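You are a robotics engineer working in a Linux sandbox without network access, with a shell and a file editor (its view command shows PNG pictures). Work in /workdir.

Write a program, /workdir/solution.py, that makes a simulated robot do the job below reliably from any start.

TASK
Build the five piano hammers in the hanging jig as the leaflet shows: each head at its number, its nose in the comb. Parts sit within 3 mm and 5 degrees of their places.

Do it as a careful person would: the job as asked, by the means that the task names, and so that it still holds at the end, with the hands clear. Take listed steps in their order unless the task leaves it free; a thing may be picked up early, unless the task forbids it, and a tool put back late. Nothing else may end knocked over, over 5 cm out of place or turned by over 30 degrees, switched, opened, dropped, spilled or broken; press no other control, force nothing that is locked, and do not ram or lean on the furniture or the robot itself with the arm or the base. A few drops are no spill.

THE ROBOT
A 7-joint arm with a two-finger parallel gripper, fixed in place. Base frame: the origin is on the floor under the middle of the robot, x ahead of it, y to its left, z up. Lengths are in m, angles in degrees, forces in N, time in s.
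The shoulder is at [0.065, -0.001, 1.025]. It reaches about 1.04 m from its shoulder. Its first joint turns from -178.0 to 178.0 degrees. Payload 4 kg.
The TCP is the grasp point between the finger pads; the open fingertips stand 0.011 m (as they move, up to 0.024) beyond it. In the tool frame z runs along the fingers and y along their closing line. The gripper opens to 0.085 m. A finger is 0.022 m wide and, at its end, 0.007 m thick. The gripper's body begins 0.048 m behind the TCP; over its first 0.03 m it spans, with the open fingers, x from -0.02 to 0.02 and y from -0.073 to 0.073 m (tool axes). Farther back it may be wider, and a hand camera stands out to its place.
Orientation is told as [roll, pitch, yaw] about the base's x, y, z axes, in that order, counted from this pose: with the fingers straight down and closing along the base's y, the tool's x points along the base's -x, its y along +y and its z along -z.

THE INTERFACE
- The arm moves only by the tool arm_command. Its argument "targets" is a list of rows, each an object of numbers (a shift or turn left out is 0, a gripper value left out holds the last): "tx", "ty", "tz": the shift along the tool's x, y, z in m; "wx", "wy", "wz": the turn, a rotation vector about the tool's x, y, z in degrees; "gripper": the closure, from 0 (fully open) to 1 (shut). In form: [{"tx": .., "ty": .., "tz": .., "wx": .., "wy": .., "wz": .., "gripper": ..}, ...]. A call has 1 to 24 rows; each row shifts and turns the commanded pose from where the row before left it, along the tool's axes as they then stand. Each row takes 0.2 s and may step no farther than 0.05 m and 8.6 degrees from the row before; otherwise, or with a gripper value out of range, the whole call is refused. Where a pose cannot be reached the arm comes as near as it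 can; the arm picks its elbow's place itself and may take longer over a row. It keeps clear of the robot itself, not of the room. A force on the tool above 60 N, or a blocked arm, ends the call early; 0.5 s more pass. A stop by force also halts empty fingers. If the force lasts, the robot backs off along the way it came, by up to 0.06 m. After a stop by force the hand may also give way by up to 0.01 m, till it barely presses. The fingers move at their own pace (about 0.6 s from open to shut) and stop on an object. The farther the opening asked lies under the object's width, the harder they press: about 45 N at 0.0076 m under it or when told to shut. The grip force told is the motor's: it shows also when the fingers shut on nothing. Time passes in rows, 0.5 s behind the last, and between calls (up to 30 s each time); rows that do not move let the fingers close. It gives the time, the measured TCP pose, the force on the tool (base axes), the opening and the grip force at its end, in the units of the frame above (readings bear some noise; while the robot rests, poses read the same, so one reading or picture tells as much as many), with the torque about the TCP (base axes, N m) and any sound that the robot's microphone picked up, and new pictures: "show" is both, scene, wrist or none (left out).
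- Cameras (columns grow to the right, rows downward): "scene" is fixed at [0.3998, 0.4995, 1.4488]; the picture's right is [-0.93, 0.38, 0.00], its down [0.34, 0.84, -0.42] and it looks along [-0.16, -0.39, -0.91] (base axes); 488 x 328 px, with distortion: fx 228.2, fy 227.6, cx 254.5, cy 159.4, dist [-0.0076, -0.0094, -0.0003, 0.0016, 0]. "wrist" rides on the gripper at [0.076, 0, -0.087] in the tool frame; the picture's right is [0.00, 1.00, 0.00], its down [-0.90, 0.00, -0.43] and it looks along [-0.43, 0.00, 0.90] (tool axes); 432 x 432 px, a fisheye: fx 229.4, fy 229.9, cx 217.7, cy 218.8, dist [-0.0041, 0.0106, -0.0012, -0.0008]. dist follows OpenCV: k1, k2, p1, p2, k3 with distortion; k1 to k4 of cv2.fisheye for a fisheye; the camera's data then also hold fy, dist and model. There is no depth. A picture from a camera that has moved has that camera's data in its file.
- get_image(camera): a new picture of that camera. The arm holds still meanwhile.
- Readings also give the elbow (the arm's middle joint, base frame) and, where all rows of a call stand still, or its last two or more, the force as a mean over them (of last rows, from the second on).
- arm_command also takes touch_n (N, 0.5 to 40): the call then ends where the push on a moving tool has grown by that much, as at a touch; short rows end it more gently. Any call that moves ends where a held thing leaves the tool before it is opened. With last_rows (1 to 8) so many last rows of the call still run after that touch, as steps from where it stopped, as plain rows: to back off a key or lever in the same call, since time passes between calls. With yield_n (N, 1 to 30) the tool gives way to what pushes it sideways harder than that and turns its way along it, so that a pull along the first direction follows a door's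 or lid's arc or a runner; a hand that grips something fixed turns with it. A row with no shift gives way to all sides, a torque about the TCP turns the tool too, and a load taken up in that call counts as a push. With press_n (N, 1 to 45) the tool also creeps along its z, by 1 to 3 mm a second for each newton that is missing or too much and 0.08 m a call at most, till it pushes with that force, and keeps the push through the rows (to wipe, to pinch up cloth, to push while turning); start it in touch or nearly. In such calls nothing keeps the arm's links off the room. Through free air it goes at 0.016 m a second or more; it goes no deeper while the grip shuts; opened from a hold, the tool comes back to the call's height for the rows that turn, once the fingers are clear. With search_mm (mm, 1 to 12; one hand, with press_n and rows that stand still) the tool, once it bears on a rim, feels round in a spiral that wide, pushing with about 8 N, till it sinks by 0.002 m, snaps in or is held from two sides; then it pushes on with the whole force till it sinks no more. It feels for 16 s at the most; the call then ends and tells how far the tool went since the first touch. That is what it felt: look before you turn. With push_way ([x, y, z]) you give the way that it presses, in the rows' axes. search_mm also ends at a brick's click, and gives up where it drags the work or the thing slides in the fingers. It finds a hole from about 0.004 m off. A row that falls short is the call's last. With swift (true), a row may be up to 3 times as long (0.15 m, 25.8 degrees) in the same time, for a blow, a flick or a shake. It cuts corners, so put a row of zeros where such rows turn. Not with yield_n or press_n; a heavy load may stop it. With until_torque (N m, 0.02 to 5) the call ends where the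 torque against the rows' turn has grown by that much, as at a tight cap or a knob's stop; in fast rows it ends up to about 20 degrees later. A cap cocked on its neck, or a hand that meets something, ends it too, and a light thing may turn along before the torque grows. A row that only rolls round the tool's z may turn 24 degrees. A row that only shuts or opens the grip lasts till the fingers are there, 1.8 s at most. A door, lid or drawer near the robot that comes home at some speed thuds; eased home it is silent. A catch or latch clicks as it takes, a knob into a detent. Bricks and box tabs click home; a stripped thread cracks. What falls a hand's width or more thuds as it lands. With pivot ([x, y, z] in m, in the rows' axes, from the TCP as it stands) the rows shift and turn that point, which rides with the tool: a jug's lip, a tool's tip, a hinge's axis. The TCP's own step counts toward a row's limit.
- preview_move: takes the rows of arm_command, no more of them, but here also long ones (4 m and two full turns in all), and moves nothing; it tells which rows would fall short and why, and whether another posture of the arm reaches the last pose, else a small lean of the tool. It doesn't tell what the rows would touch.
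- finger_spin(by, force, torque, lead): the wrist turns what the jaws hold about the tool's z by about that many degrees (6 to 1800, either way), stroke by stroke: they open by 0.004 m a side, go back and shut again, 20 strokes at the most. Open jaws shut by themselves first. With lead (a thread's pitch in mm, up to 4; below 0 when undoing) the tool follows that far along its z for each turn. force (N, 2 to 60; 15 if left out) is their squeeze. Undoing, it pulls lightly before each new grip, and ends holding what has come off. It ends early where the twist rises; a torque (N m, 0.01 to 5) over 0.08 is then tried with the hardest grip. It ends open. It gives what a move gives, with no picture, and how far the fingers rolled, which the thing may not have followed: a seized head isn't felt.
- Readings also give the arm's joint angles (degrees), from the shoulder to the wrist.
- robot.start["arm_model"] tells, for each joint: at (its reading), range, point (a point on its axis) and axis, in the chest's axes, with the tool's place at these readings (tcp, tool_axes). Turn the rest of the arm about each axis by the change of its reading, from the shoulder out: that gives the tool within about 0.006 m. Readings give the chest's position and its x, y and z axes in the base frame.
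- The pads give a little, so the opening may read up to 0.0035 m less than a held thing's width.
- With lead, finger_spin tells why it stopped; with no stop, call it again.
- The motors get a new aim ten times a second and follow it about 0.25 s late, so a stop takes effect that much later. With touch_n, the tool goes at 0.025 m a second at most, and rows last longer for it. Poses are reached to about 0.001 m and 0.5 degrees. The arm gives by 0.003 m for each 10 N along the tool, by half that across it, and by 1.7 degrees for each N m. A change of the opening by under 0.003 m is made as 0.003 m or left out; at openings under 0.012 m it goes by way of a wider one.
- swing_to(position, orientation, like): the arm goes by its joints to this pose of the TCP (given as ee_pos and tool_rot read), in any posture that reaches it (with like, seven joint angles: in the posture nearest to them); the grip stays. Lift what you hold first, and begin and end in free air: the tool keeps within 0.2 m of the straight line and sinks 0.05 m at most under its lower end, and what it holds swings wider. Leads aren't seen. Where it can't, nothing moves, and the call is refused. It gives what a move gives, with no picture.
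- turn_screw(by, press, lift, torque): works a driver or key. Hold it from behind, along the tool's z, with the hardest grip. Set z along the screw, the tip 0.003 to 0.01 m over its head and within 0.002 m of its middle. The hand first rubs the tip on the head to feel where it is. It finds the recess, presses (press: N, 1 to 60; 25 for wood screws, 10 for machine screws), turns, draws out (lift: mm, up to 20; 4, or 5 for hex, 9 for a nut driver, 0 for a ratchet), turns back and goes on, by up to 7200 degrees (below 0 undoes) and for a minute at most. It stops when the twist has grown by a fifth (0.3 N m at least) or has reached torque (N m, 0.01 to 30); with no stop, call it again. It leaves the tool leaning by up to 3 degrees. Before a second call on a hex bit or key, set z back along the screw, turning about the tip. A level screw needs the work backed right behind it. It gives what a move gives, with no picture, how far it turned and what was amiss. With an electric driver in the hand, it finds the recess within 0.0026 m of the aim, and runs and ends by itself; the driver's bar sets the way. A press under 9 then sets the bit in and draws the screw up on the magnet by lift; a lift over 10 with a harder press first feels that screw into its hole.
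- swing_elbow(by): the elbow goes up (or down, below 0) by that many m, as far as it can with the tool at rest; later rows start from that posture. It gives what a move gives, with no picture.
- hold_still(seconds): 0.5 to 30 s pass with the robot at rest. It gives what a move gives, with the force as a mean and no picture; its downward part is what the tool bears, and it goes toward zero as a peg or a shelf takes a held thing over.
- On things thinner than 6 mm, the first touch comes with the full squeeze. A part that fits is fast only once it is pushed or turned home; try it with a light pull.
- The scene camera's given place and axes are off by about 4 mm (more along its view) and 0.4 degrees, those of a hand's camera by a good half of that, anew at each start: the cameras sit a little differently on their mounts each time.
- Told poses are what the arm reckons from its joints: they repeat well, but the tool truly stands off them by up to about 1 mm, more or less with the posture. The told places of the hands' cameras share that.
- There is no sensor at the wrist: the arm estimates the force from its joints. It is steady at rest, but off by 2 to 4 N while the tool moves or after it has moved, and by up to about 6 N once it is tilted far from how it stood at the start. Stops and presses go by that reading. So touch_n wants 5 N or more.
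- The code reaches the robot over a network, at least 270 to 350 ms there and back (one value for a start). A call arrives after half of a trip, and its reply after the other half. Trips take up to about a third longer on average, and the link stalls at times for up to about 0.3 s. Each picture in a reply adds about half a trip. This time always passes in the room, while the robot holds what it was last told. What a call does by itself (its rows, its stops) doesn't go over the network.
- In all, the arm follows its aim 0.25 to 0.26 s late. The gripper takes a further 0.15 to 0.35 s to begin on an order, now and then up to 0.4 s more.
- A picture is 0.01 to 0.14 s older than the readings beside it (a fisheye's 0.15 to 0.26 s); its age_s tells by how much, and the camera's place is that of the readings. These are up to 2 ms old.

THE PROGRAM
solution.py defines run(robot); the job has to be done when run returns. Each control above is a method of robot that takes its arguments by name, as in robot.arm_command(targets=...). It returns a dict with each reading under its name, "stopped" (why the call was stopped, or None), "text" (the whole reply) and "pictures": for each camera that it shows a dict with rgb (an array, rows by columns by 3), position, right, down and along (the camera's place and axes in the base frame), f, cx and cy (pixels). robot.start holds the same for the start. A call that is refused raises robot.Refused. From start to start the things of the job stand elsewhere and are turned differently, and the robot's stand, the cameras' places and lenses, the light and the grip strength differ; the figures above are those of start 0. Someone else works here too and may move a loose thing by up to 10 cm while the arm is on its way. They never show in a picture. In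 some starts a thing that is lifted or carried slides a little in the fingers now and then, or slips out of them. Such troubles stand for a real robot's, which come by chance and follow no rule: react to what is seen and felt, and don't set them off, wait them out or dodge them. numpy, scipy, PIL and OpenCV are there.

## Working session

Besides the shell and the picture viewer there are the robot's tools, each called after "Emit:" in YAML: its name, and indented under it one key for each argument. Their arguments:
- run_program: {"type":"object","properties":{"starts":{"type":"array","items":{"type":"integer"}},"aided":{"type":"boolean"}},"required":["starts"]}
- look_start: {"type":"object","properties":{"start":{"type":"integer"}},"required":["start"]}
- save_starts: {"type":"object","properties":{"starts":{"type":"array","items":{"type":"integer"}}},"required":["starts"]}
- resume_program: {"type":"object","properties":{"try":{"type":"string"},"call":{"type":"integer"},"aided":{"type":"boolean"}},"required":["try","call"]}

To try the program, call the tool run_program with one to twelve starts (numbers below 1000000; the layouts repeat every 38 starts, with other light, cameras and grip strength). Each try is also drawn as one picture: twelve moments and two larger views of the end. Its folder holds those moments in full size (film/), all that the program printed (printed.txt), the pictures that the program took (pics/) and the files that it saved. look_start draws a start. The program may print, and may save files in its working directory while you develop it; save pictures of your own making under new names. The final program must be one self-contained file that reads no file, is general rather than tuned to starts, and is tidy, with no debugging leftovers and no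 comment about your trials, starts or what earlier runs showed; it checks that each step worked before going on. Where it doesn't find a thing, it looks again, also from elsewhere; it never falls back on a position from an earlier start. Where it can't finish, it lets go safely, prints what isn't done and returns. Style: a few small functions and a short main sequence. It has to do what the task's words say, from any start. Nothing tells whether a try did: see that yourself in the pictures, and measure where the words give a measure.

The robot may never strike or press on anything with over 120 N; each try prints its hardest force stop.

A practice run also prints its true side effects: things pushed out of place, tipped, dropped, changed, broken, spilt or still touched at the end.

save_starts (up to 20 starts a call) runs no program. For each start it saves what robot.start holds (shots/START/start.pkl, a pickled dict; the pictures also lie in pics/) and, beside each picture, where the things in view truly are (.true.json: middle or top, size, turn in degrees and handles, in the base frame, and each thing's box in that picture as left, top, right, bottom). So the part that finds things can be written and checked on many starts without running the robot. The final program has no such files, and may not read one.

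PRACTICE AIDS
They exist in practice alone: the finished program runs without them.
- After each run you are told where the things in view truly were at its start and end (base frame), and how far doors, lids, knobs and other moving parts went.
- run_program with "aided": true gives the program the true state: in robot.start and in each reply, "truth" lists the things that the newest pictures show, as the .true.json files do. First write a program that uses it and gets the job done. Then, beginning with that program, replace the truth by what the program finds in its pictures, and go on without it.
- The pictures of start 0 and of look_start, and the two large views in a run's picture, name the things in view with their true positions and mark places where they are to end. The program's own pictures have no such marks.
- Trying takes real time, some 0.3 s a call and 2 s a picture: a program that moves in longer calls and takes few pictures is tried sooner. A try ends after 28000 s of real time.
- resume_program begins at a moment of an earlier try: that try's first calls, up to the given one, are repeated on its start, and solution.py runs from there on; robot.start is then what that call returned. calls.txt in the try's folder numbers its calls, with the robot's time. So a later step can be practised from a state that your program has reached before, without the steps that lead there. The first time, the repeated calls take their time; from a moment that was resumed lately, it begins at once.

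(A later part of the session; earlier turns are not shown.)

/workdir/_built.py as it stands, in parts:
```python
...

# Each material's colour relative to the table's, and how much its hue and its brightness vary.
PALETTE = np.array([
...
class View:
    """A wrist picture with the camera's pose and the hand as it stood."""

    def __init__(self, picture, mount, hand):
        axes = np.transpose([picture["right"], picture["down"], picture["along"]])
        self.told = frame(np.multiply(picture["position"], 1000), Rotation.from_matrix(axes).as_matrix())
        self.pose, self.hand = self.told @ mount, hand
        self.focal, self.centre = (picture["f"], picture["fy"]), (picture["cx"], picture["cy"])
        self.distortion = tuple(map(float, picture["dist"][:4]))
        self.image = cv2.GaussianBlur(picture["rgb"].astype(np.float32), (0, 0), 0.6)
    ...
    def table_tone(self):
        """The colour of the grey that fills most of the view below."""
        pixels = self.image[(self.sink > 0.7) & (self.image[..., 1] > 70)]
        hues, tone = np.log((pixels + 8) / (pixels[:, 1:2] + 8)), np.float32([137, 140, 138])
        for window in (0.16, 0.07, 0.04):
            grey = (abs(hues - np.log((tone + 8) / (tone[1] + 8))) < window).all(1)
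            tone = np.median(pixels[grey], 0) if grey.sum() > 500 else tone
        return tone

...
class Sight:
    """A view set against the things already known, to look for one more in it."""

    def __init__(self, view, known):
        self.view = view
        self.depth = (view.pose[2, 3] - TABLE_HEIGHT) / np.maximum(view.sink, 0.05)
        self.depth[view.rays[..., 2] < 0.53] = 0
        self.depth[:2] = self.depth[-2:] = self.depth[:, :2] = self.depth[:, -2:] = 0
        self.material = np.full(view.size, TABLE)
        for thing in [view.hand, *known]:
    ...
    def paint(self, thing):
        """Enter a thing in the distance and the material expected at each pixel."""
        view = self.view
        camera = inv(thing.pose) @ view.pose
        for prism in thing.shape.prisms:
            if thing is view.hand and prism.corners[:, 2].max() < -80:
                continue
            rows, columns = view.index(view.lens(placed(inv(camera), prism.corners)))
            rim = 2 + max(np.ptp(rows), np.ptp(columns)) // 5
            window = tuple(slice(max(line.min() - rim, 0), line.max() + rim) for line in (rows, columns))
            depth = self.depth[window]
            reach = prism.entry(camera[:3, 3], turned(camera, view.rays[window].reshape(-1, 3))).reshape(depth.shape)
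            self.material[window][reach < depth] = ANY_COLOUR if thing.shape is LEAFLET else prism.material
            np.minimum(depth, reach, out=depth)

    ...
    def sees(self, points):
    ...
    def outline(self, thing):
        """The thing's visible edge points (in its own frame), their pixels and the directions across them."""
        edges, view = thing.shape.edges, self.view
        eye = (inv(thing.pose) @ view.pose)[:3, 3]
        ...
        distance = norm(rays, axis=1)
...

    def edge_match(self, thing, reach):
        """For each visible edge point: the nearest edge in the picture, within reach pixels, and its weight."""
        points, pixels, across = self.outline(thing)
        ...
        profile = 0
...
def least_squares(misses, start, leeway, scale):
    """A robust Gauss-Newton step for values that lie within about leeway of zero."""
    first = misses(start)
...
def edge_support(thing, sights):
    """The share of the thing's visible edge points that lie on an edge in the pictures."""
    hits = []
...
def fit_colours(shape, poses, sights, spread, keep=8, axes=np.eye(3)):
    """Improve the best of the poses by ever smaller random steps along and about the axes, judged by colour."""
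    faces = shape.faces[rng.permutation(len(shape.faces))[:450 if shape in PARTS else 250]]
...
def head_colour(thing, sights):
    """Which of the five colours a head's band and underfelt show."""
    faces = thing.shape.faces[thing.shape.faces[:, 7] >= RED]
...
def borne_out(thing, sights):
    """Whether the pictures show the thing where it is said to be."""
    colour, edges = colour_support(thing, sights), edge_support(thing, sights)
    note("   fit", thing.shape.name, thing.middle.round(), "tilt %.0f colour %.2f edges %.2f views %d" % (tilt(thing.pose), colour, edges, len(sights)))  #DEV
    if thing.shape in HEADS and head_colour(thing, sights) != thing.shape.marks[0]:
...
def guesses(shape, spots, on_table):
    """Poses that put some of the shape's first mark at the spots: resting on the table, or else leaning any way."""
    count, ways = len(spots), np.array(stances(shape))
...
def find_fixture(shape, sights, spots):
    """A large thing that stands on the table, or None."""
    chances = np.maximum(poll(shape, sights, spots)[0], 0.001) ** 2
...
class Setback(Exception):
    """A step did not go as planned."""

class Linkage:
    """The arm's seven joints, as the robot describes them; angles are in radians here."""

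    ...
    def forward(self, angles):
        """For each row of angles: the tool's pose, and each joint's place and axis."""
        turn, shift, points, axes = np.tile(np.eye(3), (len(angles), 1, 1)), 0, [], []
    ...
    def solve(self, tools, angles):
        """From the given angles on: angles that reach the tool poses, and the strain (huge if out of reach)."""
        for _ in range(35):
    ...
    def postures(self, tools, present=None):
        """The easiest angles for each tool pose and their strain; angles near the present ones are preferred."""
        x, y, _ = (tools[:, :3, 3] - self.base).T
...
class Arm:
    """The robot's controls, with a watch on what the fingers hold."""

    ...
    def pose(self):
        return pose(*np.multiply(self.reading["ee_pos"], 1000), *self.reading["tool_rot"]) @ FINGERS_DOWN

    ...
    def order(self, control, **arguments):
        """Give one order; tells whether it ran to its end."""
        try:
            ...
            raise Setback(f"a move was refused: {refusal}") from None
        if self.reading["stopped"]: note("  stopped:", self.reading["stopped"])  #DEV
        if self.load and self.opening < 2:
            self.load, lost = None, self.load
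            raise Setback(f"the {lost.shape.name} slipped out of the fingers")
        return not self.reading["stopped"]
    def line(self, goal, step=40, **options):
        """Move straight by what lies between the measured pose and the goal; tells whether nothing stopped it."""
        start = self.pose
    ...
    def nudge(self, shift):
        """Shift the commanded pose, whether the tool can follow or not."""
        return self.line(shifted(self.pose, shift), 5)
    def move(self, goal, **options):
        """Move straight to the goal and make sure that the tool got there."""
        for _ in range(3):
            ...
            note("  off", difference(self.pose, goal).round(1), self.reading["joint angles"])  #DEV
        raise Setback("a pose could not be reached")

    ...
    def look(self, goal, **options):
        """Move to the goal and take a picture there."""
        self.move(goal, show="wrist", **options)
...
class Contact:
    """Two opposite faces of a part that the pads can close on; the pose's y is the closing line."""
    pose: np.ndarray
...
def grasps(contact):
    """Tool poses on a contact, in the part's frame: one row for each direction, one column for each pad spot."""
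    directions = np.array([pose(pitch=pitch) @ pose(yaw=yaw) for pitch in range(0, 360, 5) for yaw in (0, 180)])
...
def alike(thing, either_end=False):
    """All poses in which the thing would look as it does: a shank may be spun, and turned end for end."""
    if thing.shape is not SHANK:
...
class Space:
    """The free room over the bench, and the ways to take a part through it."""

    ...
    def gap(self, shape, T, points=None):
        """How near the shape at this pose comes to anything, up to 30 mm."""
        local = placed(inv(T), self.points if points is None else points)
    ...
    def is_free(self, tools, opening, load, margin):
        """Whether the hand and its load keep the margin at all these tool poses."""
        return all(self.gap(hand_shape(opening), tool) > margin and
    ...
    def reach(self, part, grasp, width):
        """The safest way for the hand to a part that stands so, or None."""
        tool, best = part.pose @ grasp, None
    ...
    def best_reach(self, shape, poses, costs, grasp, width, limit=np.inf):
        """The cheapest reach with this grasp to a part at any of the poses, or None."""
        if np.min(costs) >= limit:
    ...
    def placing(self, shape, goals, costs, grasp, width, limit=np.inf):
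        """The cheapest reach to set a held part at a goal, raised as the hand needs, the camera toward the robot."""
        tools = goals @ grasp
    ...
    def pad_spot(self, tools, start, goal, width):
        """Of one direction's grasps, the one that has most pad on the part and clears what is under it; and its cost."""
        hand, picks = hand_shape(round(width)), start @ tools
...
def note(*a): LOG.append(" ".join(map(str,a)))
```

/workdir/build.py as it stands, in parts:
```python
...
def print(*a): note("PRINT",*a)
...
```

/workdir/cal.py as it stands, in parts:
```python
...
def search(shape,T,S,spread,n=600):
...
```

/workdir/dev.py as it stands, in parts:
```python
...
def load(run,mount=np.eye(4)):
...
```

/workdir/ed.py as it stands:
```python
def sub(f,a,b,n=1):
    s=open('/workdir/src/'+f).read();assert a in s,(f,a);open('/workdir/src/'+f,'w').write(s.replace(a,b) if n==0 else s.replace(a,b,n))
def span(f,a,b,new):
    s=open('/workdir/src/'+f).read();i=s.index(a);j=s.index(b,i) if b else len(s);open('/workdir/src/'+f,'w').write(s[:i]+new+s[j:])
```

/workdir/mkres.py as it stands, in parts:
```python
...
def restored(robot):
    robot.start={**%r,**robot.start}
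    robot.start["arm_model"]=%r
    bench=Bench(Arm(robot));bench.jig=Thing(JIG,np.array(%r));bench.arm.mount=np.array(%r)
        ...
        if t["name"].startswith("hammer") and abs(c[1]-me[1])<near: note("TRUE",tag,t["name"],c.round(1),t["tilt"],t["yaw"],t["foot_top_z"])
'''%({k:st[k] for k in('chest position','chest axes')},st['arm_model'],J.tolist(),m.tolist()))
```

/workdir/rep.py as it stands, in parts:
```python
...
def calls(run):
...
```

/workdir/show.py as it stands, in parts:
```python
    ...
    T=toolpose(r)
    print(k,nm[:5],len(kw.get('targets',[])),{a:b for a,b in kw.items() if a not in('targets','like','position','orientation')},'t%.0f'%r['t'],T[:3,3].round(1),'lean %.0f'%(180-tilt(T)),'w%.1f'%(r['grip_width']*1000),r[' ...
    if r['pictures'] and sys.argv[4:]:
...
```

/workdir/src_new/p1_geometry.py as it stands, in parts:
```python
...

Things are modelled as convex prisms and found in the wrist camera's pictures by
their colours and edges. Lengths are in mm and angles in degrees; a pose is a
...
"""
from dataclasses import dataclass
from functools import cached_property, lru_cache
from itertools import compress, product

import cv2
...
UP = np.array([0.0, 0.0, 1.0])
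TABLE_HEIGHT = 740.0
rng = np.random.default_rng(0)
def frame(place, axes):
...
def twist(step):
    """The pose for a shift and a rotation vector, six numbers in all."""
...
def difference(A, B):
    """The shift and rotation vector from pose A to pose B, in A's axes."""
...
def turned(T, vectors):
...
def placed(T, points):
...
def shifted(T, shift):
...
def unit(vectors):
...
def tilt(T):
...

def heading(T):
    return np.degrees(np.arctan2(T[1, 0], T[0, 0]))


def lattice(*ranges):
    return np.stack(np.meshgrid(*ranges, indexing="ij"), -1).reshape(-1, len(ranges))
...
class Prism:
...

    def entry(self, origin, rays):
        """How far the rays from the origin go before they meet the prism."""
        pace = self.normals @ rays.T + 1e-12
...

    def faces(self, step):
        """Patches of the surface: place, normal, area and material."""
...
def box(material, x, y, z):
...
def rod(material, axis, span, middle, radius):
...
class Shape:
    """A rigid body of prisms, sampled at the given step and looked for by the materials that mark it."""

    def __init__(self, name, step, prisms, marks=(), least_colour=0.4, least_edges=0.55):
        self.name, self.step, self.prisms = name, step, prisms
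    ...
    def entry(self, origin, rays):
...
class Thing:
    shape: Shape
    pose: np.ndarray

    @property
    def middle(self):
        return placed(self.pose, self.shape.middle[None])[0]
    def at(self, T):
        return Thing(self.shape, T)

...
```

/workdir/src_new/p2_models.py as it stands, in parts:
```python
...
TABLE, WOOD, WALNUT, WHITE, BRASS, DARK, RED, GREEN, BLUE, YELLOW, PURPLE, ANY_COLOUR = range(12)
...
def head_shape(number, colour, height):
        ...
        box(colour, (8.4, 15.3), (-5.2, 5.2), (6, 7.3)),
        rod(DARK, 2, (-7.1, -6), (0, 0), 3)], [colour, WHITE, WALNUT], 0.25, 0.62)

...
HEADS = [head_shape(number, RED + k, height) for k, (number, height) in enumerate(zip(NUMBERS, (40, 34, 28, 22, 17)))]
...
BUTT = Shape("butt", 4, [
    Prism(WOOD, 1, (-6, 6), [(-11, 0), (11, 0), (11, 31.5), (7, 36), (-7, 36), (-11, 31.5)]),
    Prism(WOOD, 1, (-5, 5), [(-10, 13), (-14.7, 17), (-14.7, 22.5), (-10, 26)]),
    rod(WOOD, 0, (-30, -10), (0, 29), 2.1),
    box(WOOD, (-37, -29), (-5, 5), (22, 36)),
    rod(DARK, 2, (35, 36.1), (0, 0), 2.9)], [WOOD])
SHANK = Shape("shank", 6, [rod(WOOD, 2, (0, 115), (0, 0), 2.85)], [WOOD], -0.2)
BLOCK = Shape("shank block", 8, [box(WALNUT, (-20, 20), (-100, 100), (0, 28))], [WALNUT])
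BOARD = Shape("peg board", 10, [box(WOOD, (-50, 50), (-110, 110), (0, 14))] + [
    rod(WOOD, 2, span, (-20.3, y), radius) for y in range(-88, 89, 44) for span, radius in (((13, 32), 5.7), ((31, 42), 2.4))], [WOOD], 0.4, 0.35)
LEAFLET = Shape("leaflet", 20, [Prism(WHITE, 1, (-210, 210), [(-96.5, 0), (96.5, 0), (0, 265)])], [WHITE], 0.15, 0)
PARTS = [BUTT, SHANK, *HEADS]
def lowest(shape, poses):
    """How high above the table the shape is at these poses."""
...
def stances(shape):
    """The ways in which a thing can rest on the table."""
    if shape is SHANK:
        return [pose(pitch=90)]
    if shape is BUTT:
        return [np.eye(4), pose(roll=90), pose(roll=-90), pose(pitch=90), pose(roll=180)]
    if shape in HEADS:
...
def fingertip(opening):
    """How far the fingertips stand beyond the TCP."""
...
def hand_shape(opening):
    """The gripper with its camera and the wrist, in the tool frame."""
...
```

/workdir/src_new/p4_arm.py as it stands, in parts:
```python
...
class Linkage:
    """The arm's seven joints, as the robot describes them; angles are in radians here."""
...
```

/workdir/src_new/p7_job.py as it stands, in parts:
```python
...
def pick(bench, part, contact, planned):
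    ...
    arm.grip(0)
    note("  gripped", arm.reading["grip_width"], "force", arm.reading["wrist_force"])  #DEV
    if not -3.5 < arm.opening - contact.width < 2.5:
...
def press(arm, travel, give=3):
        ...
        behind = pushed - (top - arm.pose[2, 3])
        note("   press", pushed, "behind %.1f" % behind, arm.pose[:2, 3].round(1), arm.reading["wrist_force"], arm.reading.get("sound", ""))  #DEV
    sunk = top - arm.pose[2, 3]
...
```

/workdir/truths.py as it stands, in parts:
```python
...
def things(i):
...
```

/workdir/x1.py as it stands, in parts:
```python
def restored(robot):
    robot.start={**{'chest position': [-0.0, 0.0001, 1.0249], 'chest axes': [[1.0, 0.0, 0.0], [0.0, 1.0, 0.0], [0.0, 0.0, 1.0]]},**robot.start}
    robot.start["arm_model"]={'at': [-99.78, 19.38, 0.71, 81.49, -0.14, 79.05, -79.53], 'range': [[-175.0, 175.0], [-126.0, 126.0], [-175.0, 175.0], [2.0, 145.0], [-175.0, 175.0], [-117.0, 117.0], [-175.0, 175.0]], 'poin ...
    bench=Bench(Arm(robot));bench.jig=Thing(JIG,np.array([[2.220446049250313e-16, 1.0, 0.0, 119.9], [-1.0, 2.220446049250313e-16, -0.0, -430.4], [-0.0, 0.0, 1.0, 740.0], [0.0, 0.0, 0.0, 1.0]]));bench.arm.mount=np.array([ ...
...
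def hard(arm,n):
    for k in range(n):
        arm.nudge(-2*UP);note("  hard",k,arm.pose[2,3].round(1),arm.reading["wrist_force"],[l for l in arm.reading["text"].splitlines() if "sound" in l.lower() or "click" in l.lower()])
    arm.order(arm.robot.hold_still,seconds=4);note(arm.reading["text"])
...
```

View /workdir/v/a.png

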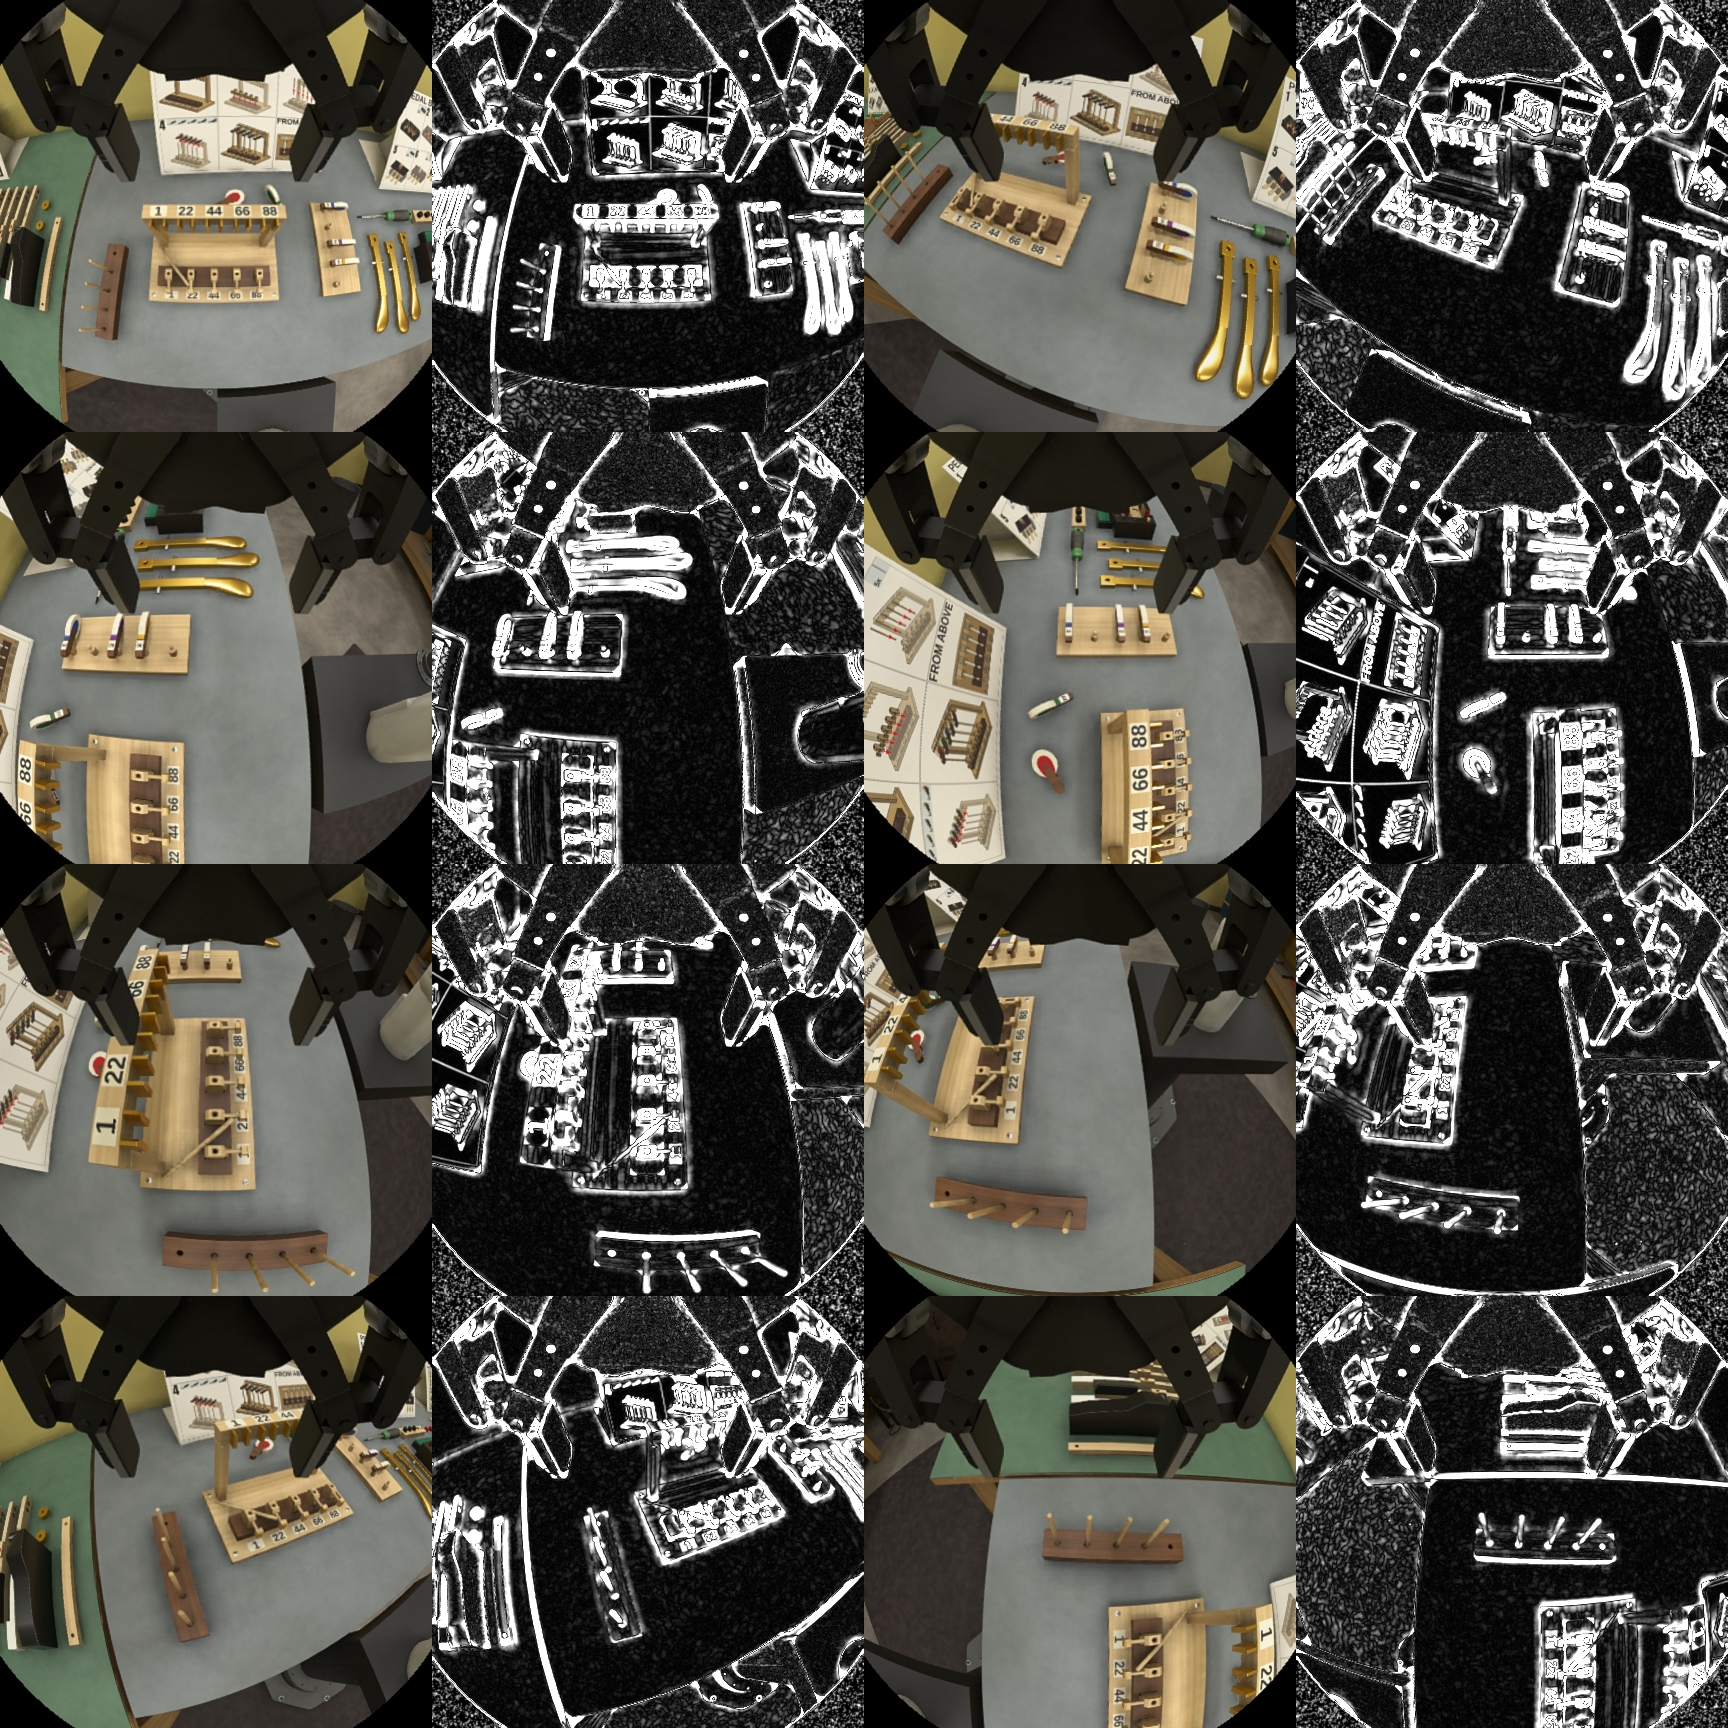

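```bash
cd /workdir; export OMP_NUM_THREADS=1 OPENBLAS_NUM_THREADS=1; python - <<'E'
from rep import *
import truths,re
from collections import Counter
print(Counter(t['name'] for i in range(38) for t in truths.things(i)))
C=calls('013_start19');L=Linkage(C[0][2]);print(L.points.round(),L.tool[:3,3],np.degrees(L.low),np.degrees(L.high))
print((L.tool[:3,3]-L.points[5])@L.tool[:3,2],norm(L.points[3]-L.points[1]),norm(L.points[5]-L.points[3]))
# press profiles
for run in ('013_start19','013_start3','012_start1','013_start6'):
    seq=[]
    for l in open('runs/%s/out.txt'%run):
        m=re.search(r'press (\S+) behind (\S+)',l)
        if m: seq.append(m[2])
        elif 'short' in l: print(run[4:],' '.join(seq),l.split('short')[1].strip());seq=[]
E
tail -40 runs/013_start19/calls.txt | head -3; grep -h "seated" runs/013_start19/out.txt runs/012_start1/out.txt | cut -c1-90
```

```text
Counter({'hammer butt': 190, 'hammer head': 190, 'hammer shank': 188, 'peg board': 12, 'shank block': 8, 'treble key block': 5, 'leaflet': 2, 'soft pedal': 2})
[[  60.    0.  896.]
 [  55.    1. 1025.]
 [  37.  -67. 1223.]
 [  31. -137. 1422.]
 [  -0. -339. 1382.]
 [ -19. -441. 1362.]
 [ -19. -442. 1195.]] [ -19.3 -441.8 1053. ] [-175. -126. -175.    2. -175. -117. -175.] [175. 126. 175. 145. 175. 117. 175.]
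309.5006484958443 420.7434610305903 314.48302020935876
start19 -0.2 0.5 0.0 0.1 3.0 0.0
start19 1.0 2.4 0.2 0.8 2.7 5.6 -0.4
start19 -0.1 1.3 -0.2 0.4 2.3 4.9 -1.1
start19 -0.1 -0.5 0.1 0.3 2.4 5.3 -0.7
start19 0.1 2.6 5.0 10.7
start19 -0.3 -0.4 -0.3 0.6 3.5 0.5
start19 -0.3 -0.7 -0.5 -0.1 2.9 5.9 -0.1
start19 -0.1 0.0 0.1 -0.1 2.8 5.4 -0.6
start19 0.0 0.0 -0.2 -0.6 2.5 5.5 -0.5
start19 0.1 0.2 0.2 -0.0 2.6 5.4 -0.6
start19 0.0 1.5 4.3 12.3
start19 -0.4 -0.5 -0.6 -0.5 1.4 4.4 -1.6
start19 0.3 -0.1 0.6 0.9 3.3 0.3
start19 -0.3 -0.2 -0.1 0.7 3.4 0.4
start19 0.1 -0.4 -0.3 0.5 3.1 0.1
start19 -0.2 0.0 -0.1 1.4 4.0 1.0
start19 -0.6 -0.4 -0.3 0.3 2.8 5.5 -0.5
start3 -0.1 -0.2 -0.4 0.5 3.4 0.4
start3 0.4 3.0 12.1
start3 0.4 2.6 -0.6 0.9 3.8 0.8
start3 -0.2 -0.1 0.1 0.4 3.2 0.2
start1 0.2 -0.2 0.4 0.4 1.1 4.0 2.0
start1 0.4 0.4 -0.2 0.6 0.2 2.9 5.8 0.8
start1 0.1 -0.1 -0.4 -0.3 0.0 1.8 4.7 -0.3
start1 0.7 0.5 0.3 0.1 -0.2 1.8 4.7 -0.3
start1 -0.3 -0.3 -0.7 -0.3 -0.2 1.5 4.4 -0.6
start1 -0.2 -0.2 -0.1 -0.3 -0.4 0.3 3.3 6.1 0.1
start1 0.4 0.5 0.4 0.2 0.2 0.4 2.5 5.5 -0.5
start1 -1.1 -0.7 -1.0 -0.8 -0.9 -0.8 2.0 4.5 -1.5
start1 0.6 0.1 0.7 0.3 0.4 1.1 3.9 5.3 -0.7
start1 -0.1 -0.3 0.0 -0.3 -0.2 0.2 2.8 5.3 -0.7
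start1 0.0 -0.1 0.0 0.1 1.1 3.6 6.3 -0.7
start1 -0.3 -0.4 -0.5 -0.4 0.9 3.3 6.2 -0.8
start1 0.2 0.1 0.2 0.3 1.5 4.1 0.1
start1 -0.3 -0.1 -0.4 -0.3 1.3 3.8 6.4 -0.6
start1 0.6 0.4 0.2 0.4 1.4 3.9 6.6 -0.4
start6 0.2 0.0 -0.3 1.5 4.4 1.4
start6 -0.2 -1.0 -0.2 0.2 3.1 0.1
start6 0.1 2.4 0.0 1.0 2.9 5.9 -0.1
start6 -0.1 -0.1 0.2 0.0 2.7 5.6 -0.4
start6 0.4 0.2 0.0 0.4 3.2 0.2
start6 0.4 0.2 0.1 0.7 3.5 0.5
start6 0.2 0.5 0.5 0.3 3.3 0.3
start6 -0.2 -0.3 0.0 -0.2 2.6 5.6 -0.4
604 1566.3 s arm_command
605 1567.5 s arm_command
606 1569.4 s arm_command
[63]   seated [ 0.4  0.4 -0.5  0.3  0.3 -0.1] 0.70
[98]   seated [ 0.6 -0.1  0.3  0.1 -0.5  0.1] 0.75
[133]   seated [-0.8  0.5 -0.  -0.1  1.  -0.1] 0.75
[169]   seated [ 0.4  0.4  0.3  0.5 -0.1 -0. ] 0.73
[300]   seated [ 0.1  0.8  0.1 -0.3 -0.5 -0.3] 0.75
[334]   seated [ 0.7 -0.1  0.2 -0.2 -0.3  0. ] 0.75
[368]   seated [-0.9  0.2  0.3  0.1  0.2  0. ] 0.70
[403]   seated [-0.6  0.5  0.   0.4  0.5 -0. ] 0.70
[438]   seated [ 0.2  0.3 -0.6 -0.  -0.1  0. ] 0.75
[483]   seated [-0.5 -0.8 -0.2 -0.2  0.1 -0. ] 0.70
[517]   seated [ 2.5  0.3  1.1 -0.6  5.1 -0.8] 0.86
[548]   seated [ 2.7 -0.7  1.  -0.4  5.2  0.1] 0.82
[579]   seated [ 2.5 -0.1  1.1  0.1  5.2 -0.2] 0.94
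[610]   seated [ 2.5 -0.5  1.  -0.6  3.3 -0.1] 0.90
[642]   seated [ 2.6 -0.7  0.5 -0.3  3.6  0. ] 0.91
[191]   seated [-0.12 -1.03  0.18  0.01 -1.07  0.28] 0.74
[247]   seated [-0.11 -0.08  0.5  -0.04 -0.32  0.19] 0.77
[300]   seated [ 0.04 -0.34  0.14  0.3  -0.09 -0.14] 0.77
[354]   seated [ 0.14 -0.33  0.12 -0.24 -0.17  0.01] 0.77
[412]   seated [-0.06 -0.48  0.52 -0.24 -0.33 -0.4 ] 0.79
[467]   seated [ 0.15  0.13 -0.54 -0.01  0.01  0.  ] 0.76
[527]   seated [-0.39 -0.8   0.39 -0.35  0.12 -0.  ] 0.77
[587]   seated [ 0.48 -0.6  -0.09 -0.2   0.09 -0.  ] 0.75
[645]   seated [ 0.02 -0.67  0.03 -0.08  0.05 -0.  ] 0.78
[704]   seated [-0.13  0.31  0.2   0.2  -0.08 -0.  ] 0.79
[761]   seated [ 2.95 -0.85  0.07  1.06  2.77  0.24] 0.82
[816]   seated [ 0.98 -0.49  0.7  -0.41  1.65  0.09] 0.81
[863]   seated [ 2.44  0.04  0.83 -0.34  3.53  0.07] 0.95
[915]   seated [2.06 0.16 1.54 0.41 3.89 0.26] 0.93
[968]   seated [ 2.22 -0.25  1.3   0.08  3.63  0.25] 0.94
```

```bash
cd /workdir; python - <<'E'
from ed import *
sub('p1_geometry.py','''from dataclasses import dataclass
from functools import cached_property, lru_cache
from itertools import compress, product
''','''from contextlib import suppress
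from copy import copy
from dataclasses import dataclass, replace
from functools import cached_property, lru_cache
''')
sub('p1_geometry.py','''def heading(T):
    return np.degrees(np.arctan2(T[1, 0], T[0, 0]))


''','''def heading(T): return np.degrees(np.arctan2(T[1, 0], T[0, 0]))  #DEV
''')
span('p1_geometry.py','    def entry(self, origin, rays):','    def faces(self, step):','''    def entry(self, eye, rays):
        """How far rays from an eye, given in its axes, go before they meet the prism."""
        sides = self.offsets - self.normals @ eye[:3, 3] + 1e-9
        nearness = (self.normals @ eye[:3, :3] / sides[:, None]).astype(rays.dtype) @ rays.T
        near, far = nearness[sides < 0].min(0, initial=1), nearness[sides > 0].max(0, initial=0)
        return np.where(near > far, 1 / np.maximum(near, 1e-6), np.inf)

''')
sub('p1_geometry.py','''    def entry(self, origin, rays):
        return np.min([prism.entry(origin, rays) for prism in self.prisms], 0)''','''    def entry(self, eye, rays):
        return np.min([prism.entry(eye, rays) for prism in self.prisms], 0)''')
sub('p1_geometry.py','least_colour=0.4, least_edges=0.55','least_colour=0.4, least_edges=0.62')
sub('p1_geometry.py','''    shape: Shape
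    pose: np.ndarray

''','''    shape: Shape
    pose: np.ndarray
    disorder: int = 2  # 0 once it has been stood up on a free spot, 1 once it has been laid on one

''')
sub('p1_geometry.py','return Thing(self.shape, T)','return replace(self, pose=T)')
sub('p2_models.py','''        return [pose(pitch=90)]
''','''        return [pose(pitch=90), pose(pitch=-90)]
''')
sub('p2_models.py','pose(pitch=90), pose(roll=180)]','pose(pitch=90), pose(pitch=-40), pose(roll=180)]')
sub('p2_models.py','[colour, WHITE, WALNUT], 0.25, 0.62)','[colour, WHITE, WALNUT], 0.25)')
sub('p2_models.py','''BOARD = Shape("peg board", 10, [box(WOOD, (-50, 50), (-110, 110), (0, 14))] + [
    rod(WOOD, 2, span, (-20.3, y), radius) for y in range(-88, 89, 44) for span, radius in (((13, 32), 5.7), ((31, 42), 2.4))], [WOOD], 0.4, 0.35)
''','''PEGS = [(-20.3, y) for y in range(-88, 89, 44)]
BOARD = Shape("peg board", 10, [box(WOOD, (-50, 50), (-110, 110), (0, 14)),
                                *(rod(WOOD, 2, (13, 32), peg, 5.7) for peg in PEGS),
                                *(rod(WOOD, 2, (31, 42), peg, 2.4) for peg in PEGS)], [WOOD], 0.4, 0.35)
''')
E
cat > src/p3_vision.py <<'E'
# ---------------------------------------------------------------- seeing

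# Each material's colour relative to the table's, and how much its hue and its brightness vary.
PALETTE = np.array([
    (1.00, 1.00, 1.00, 0.03, 0.28), (1.42, 1.17, 0.83, 0.08, 0.35), (0.85, 0.59, 0.43, 0.09, 0.40),
    (1.57, 1.49, 1.35, 0.05, 0.35), (0.85, 0.57, 0.18, 0.20, 0.45), (0.36, 0.31, 0.25, 0.15, 0.45),
    (1.30, 0.36, 0.37, 0.13, 0.35), (0.43, 0.82, 0.50, 0.13, 0.40), (0.40, 0.50, 0.90, 0.14, 0.40),
    (1.55, 1.12, 0.35, 0.16, 0.40), (0.92, 0.50, 1.00, 0.13, 0.40)], np.float32)
ODD_COLOUR = 0.018  # the likelihood of a colour that fits no material
SURE = 45  # the difference in colour marks that settles what a pixel shows
# How far a fit may shift and turn a thing.
FLAT = np.array([5, 5, 0.01, 0.01, 0.01, 5])
FREE = np.array([5.0, 5, 5, 5, 5, 5])
IN_HOLE = np.array([2, 2, 0.1, 1, 1, 0.01])


@lru_cache
def fisheye(size, focal, centre, distortion):
    """Each pixel's direction in the camera's axes, and the lens as a polynomial in the half angle's tangent."""
    offset = (lattice(*map(np.arange, size))[:, ::-1] - centre) / focal
    angle = radius = norm(offset, axis=1)
    for _ in range(5):
        angle = radius / (1 + np.polyval([*distortion[::-1], 0], angle ** 2))
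    rays, tangent = np.c_[unit(offset) * np.sin(angle)[:, None], np.cos(angle)], np.tan(angle / 2)
    some = (angle > 0.01) & (angle < 1.1)
    return rays.reshape(*size, 3).astype(np.float32), np.polyfit(tangent[some] ** 2, radius[some] / tangent[some], 3).tolist()


class View:
    """A wrist picture with the camera's pose and the hand as it stood."""

    def __init__(self, picture, mount, hand):
        axes = np.transpose([picture["right"], picture["down"], picture["along"]])
        self.told = frame(np.multiply(picture["position"], 1000), Rotation.from_matrix(axes).as_matrix())
        self.pose, self.hand = self.told @ mount, hand
        self.focal, self.centre = (float(picture["f"]), float(picture["fy"])), (float(picture["cx"]), float(picture["cy"]))
        self.image = cv2.GaussianBlur(picture["rgb"].astype(np.float32), (0, 0), 0.6)
        self.size = self.image.shape[:2]
        self.rays, self.stretch = fisheye(self.size, self.focal, self.centre, tuple(map(float, picture["dist"][:4])))
        self.sink = -self.rays @ self.pose[2, :3].astype(np.float32)  # how steeply each pixel looks down

    def lens(self, x, y, z):
        """The columns, rows and distances of points given in the camera's frame."""
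        distance = np.sqrt(x * x + y * y + z * z)
        inverse = 1 / (distance + z + 1e-3)
        square, (a, b, c, d) = np.minimum((distance - z) * inverse, 0.7), self.stretch
        scale = inverse * (d + square * (c + square * (b + square * a)))
        return x * scale * self.focal[0] + self.centre[0], y * scale * self.focal[1] + self.centre[1], distance

    def project(self, points):
        return np.stack(self.lens(*placed(inv(self.pose), points).T)[:2], -1)

    def index(self, columns, rows):
        """The numbers of the pixels nearest to these places."""
        height, width = self.size
        return (rows.clip(0, height - 1) + 0.5).astype(np.int32) * width + (columns.clip(0, width - 1) + 0.5).astype(np.int32)

    def table_tone(self):
        """The colour of the grey that fills most of the view below."""
        pixels = self.image[(self.sink > 0.7) & (self.image[..., 1] > 70)][::3]
        hues, tone = np.log((pixels + 8) / (pixels[:, 1:2] + 8)), np.float32([137, 140, 138])
        for window in (0.16, 0.07, 0.04):
            grey = (abs(hues - np.log((tone + 8) / (tone[1] + 8))) < window).all(1)
            tone = np.median(pixels[grey], 0) if grey.sum() > 170 else tone
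        return tone

    @cached_property
    def colours(self):
        """Marks for how well each material suits each pixel's colour: 15 times the log likelihood."""
        channels = np.moveaxis(self.image, -1, 0).copy()
        seen, burnt, tone = np.log(channels + 8), channels > 247, self.table_tone()
        maps = []
        for *colour, hue, light in PALETTE:
            ratio = seen - np.log(tone * colour + 8)[:, None, None]
            shade = np.where(burnt.any(0), ratio.max(0), ratio.mean(0))
            miss = (((ratio - shade) * ~burnt) ** 2).sum(0)
            likeness = np.exp(-np.minimum(miss / hue ** 2 + (shade / light) ** 2, 40) / 2) * (0.1 / hue) ** 2
            maps.append((15 * np.log(likeness + ODD_COLOUR)).astype(np.int8))
        return np.array(maps + [np.max(maps, 0)])


class Sight:
    """A view set against the things already known, to look for one more in it."""

    def __init__(self, view, known):
        self.view = view
        self.depth = np.float32(view.pose[2, 3] - TABLE_HEIGHT) / np.maximum(view.sink, 0.05)
        self.depth[view.rays[..., 2] < 0.53] = 0
        self.depth[:2] = self.depth[-2:] = self.depth[:, :2] = self.depth[:, -2:] = 0
        self.material = np.full(view.size, TABLE, np.uint8)
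        for thing in [view.hand, *known]:
            self.paint(thing)

    def paint(self, thing):
        """Enter a thing in the distance and the material expected at each pixel."""
        view, camera = self.view, inv(thing.pose) @ self.view.pose
        for prism in thing.shape.prisms:
            if thing is view.hand and prism.corners[:, 2].max() < -80:
                continue
            lines = np.divmod(view.index(*view.lens(*placed(inv(camera), prism.corners).T)[:2]), view.size[1])
            rim = 2 + np.ptp(lines, axis=1).max() // 5
            window = tuple(slice(max(line.min() - rim, 0), line.max() + rim) for line in lines)
            depth = self.depth[window]
            reach = prism.entry(camera, view.rays[window].reshape(-1, 3)).reshape(depth.shape)
            self.material[window][reach < depth] = ANY_COLOUR if thing.shape is LEAFLET else prism.material
            np.minimum(depth, reach, out=depth)
        vars(self).pop("gains", None)

    @cached_property
    def gains(self):
        """How much better each material explains each pixel than the known things do."""
        colours = self.view.colours
        return (colours - np.take_along_axis(colours, self.material[None], 0)).clip(-SURE, SURE)

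    def locate(self, points):
        """The numbers of the pixels that show the points, and whether nothing known hides them."""
        columns, rows, distance = self.view.lens(*placed(inv(self.view.pose), points).T.astype(np.float32))
        where = self.view.index(columns, rows)
        return where, distance < self.depth.take(where) + 4

    def votes(self, spots, shape):
        """How well the picture shows the shape's first mark at the spots and the others close by; and which it sees."""
        gains = [cv2.blur(np.maximum(self.gains[mark] / np.float32(SURE), -0.3), (3, 3)) for mark in shape.marks]
        if shape in HEADS:
            gains[0] -= 2 * cv2.blur(np.maximum(gains[0], 0), (61, 61))
        if len(gains) > 1:
            gains = [cv2.dilate(gain, np.ones((size, size))) for gain, size in zip(gains, (5, 21, 41))]
        where, visible = self.locate(spots)
        return np.min(gains, 0).take(where), visible

    def colour_match(self, faces, poses):
        """For each pose: the evidence, from -1 to 1, summed over the visible faces; and their area in pixels."""
        view, points, normals = self.view, faces[:, :3], faces[:, 3:6]
        local = (inv(view.pose) @ poses).astype(np.float32)
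        columns, rows, distance = view.lens(*(local[:, axis, :3] @ points.T + local[:, axis, 3:] for axis in range(3)))
        where = view.index(columns, rows)
        facing = -(local[:, :3, 3:] * local[:, :3, :3]).sum(1) @ normals.T - (points * normals).sum(1)
        area = np.maximum(facing, 0) * (distance < self.depth.take(where) + 4) / (distance * distance * distance)
        gain = self.gains.take(where + faces[:, 7].astype(np.int32) * self.depth.size)
        return np.array([(gain * area) @ faces[:, 6] / SURE, area @ faces[:, 6]]) * view.focal[0] ** 2

    def outline(self, thing):
        """The thing's visible edge points (in its own frame), their pixels and the directions across them."""
        edges, view = thing.shape.edges, self.view
        eye = (inv(thing.pose) @ view.pose)[:3, 3]
        one, other = (((edges[:, 0] - eye) * edges[:, side]).sum(1) < 0 for side in (2, 3))
        edges = edges[(one != other) | (one & ((edges[:, 2] * edges[:, 3]).sum(1) < 0.8))]
        rays = edges[:, 0] + 0.1 * (edges[:, 2] + edges[:, 3]) - eye
        pixels = view.project(placed(thing.pose, edges[:, 0]))
        along = view.project(placed(thing.pose, edges[:, 0] + edges[:, 1])) - pixels
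        distance = norm(rays, axis=1)
        clear = (thing.shape.entry(frame(eye, np.eye(3)), unit(rays)) > distance - 0.05) & (norm(along, axis=1) > 0.2)
        nearby = pixels[:, None] + [(0, 0), (1, 1), (1, -1), (-1, 1), (-1, -1)]
        clear &= distance < self.depth.take(view.index(*nearby.T)).min(0) + 8
        return edges[clear, 0], pixels[clear], unit(along[clear])[:, ::-1] * (1, -1)

    def edge_match(self, thing, reach):
        """For each visible edge point: the nearest edge in the picture, within reach pixels, and its weight."""
        points, pixels, across = self.outline(thing)
        if not len(points):
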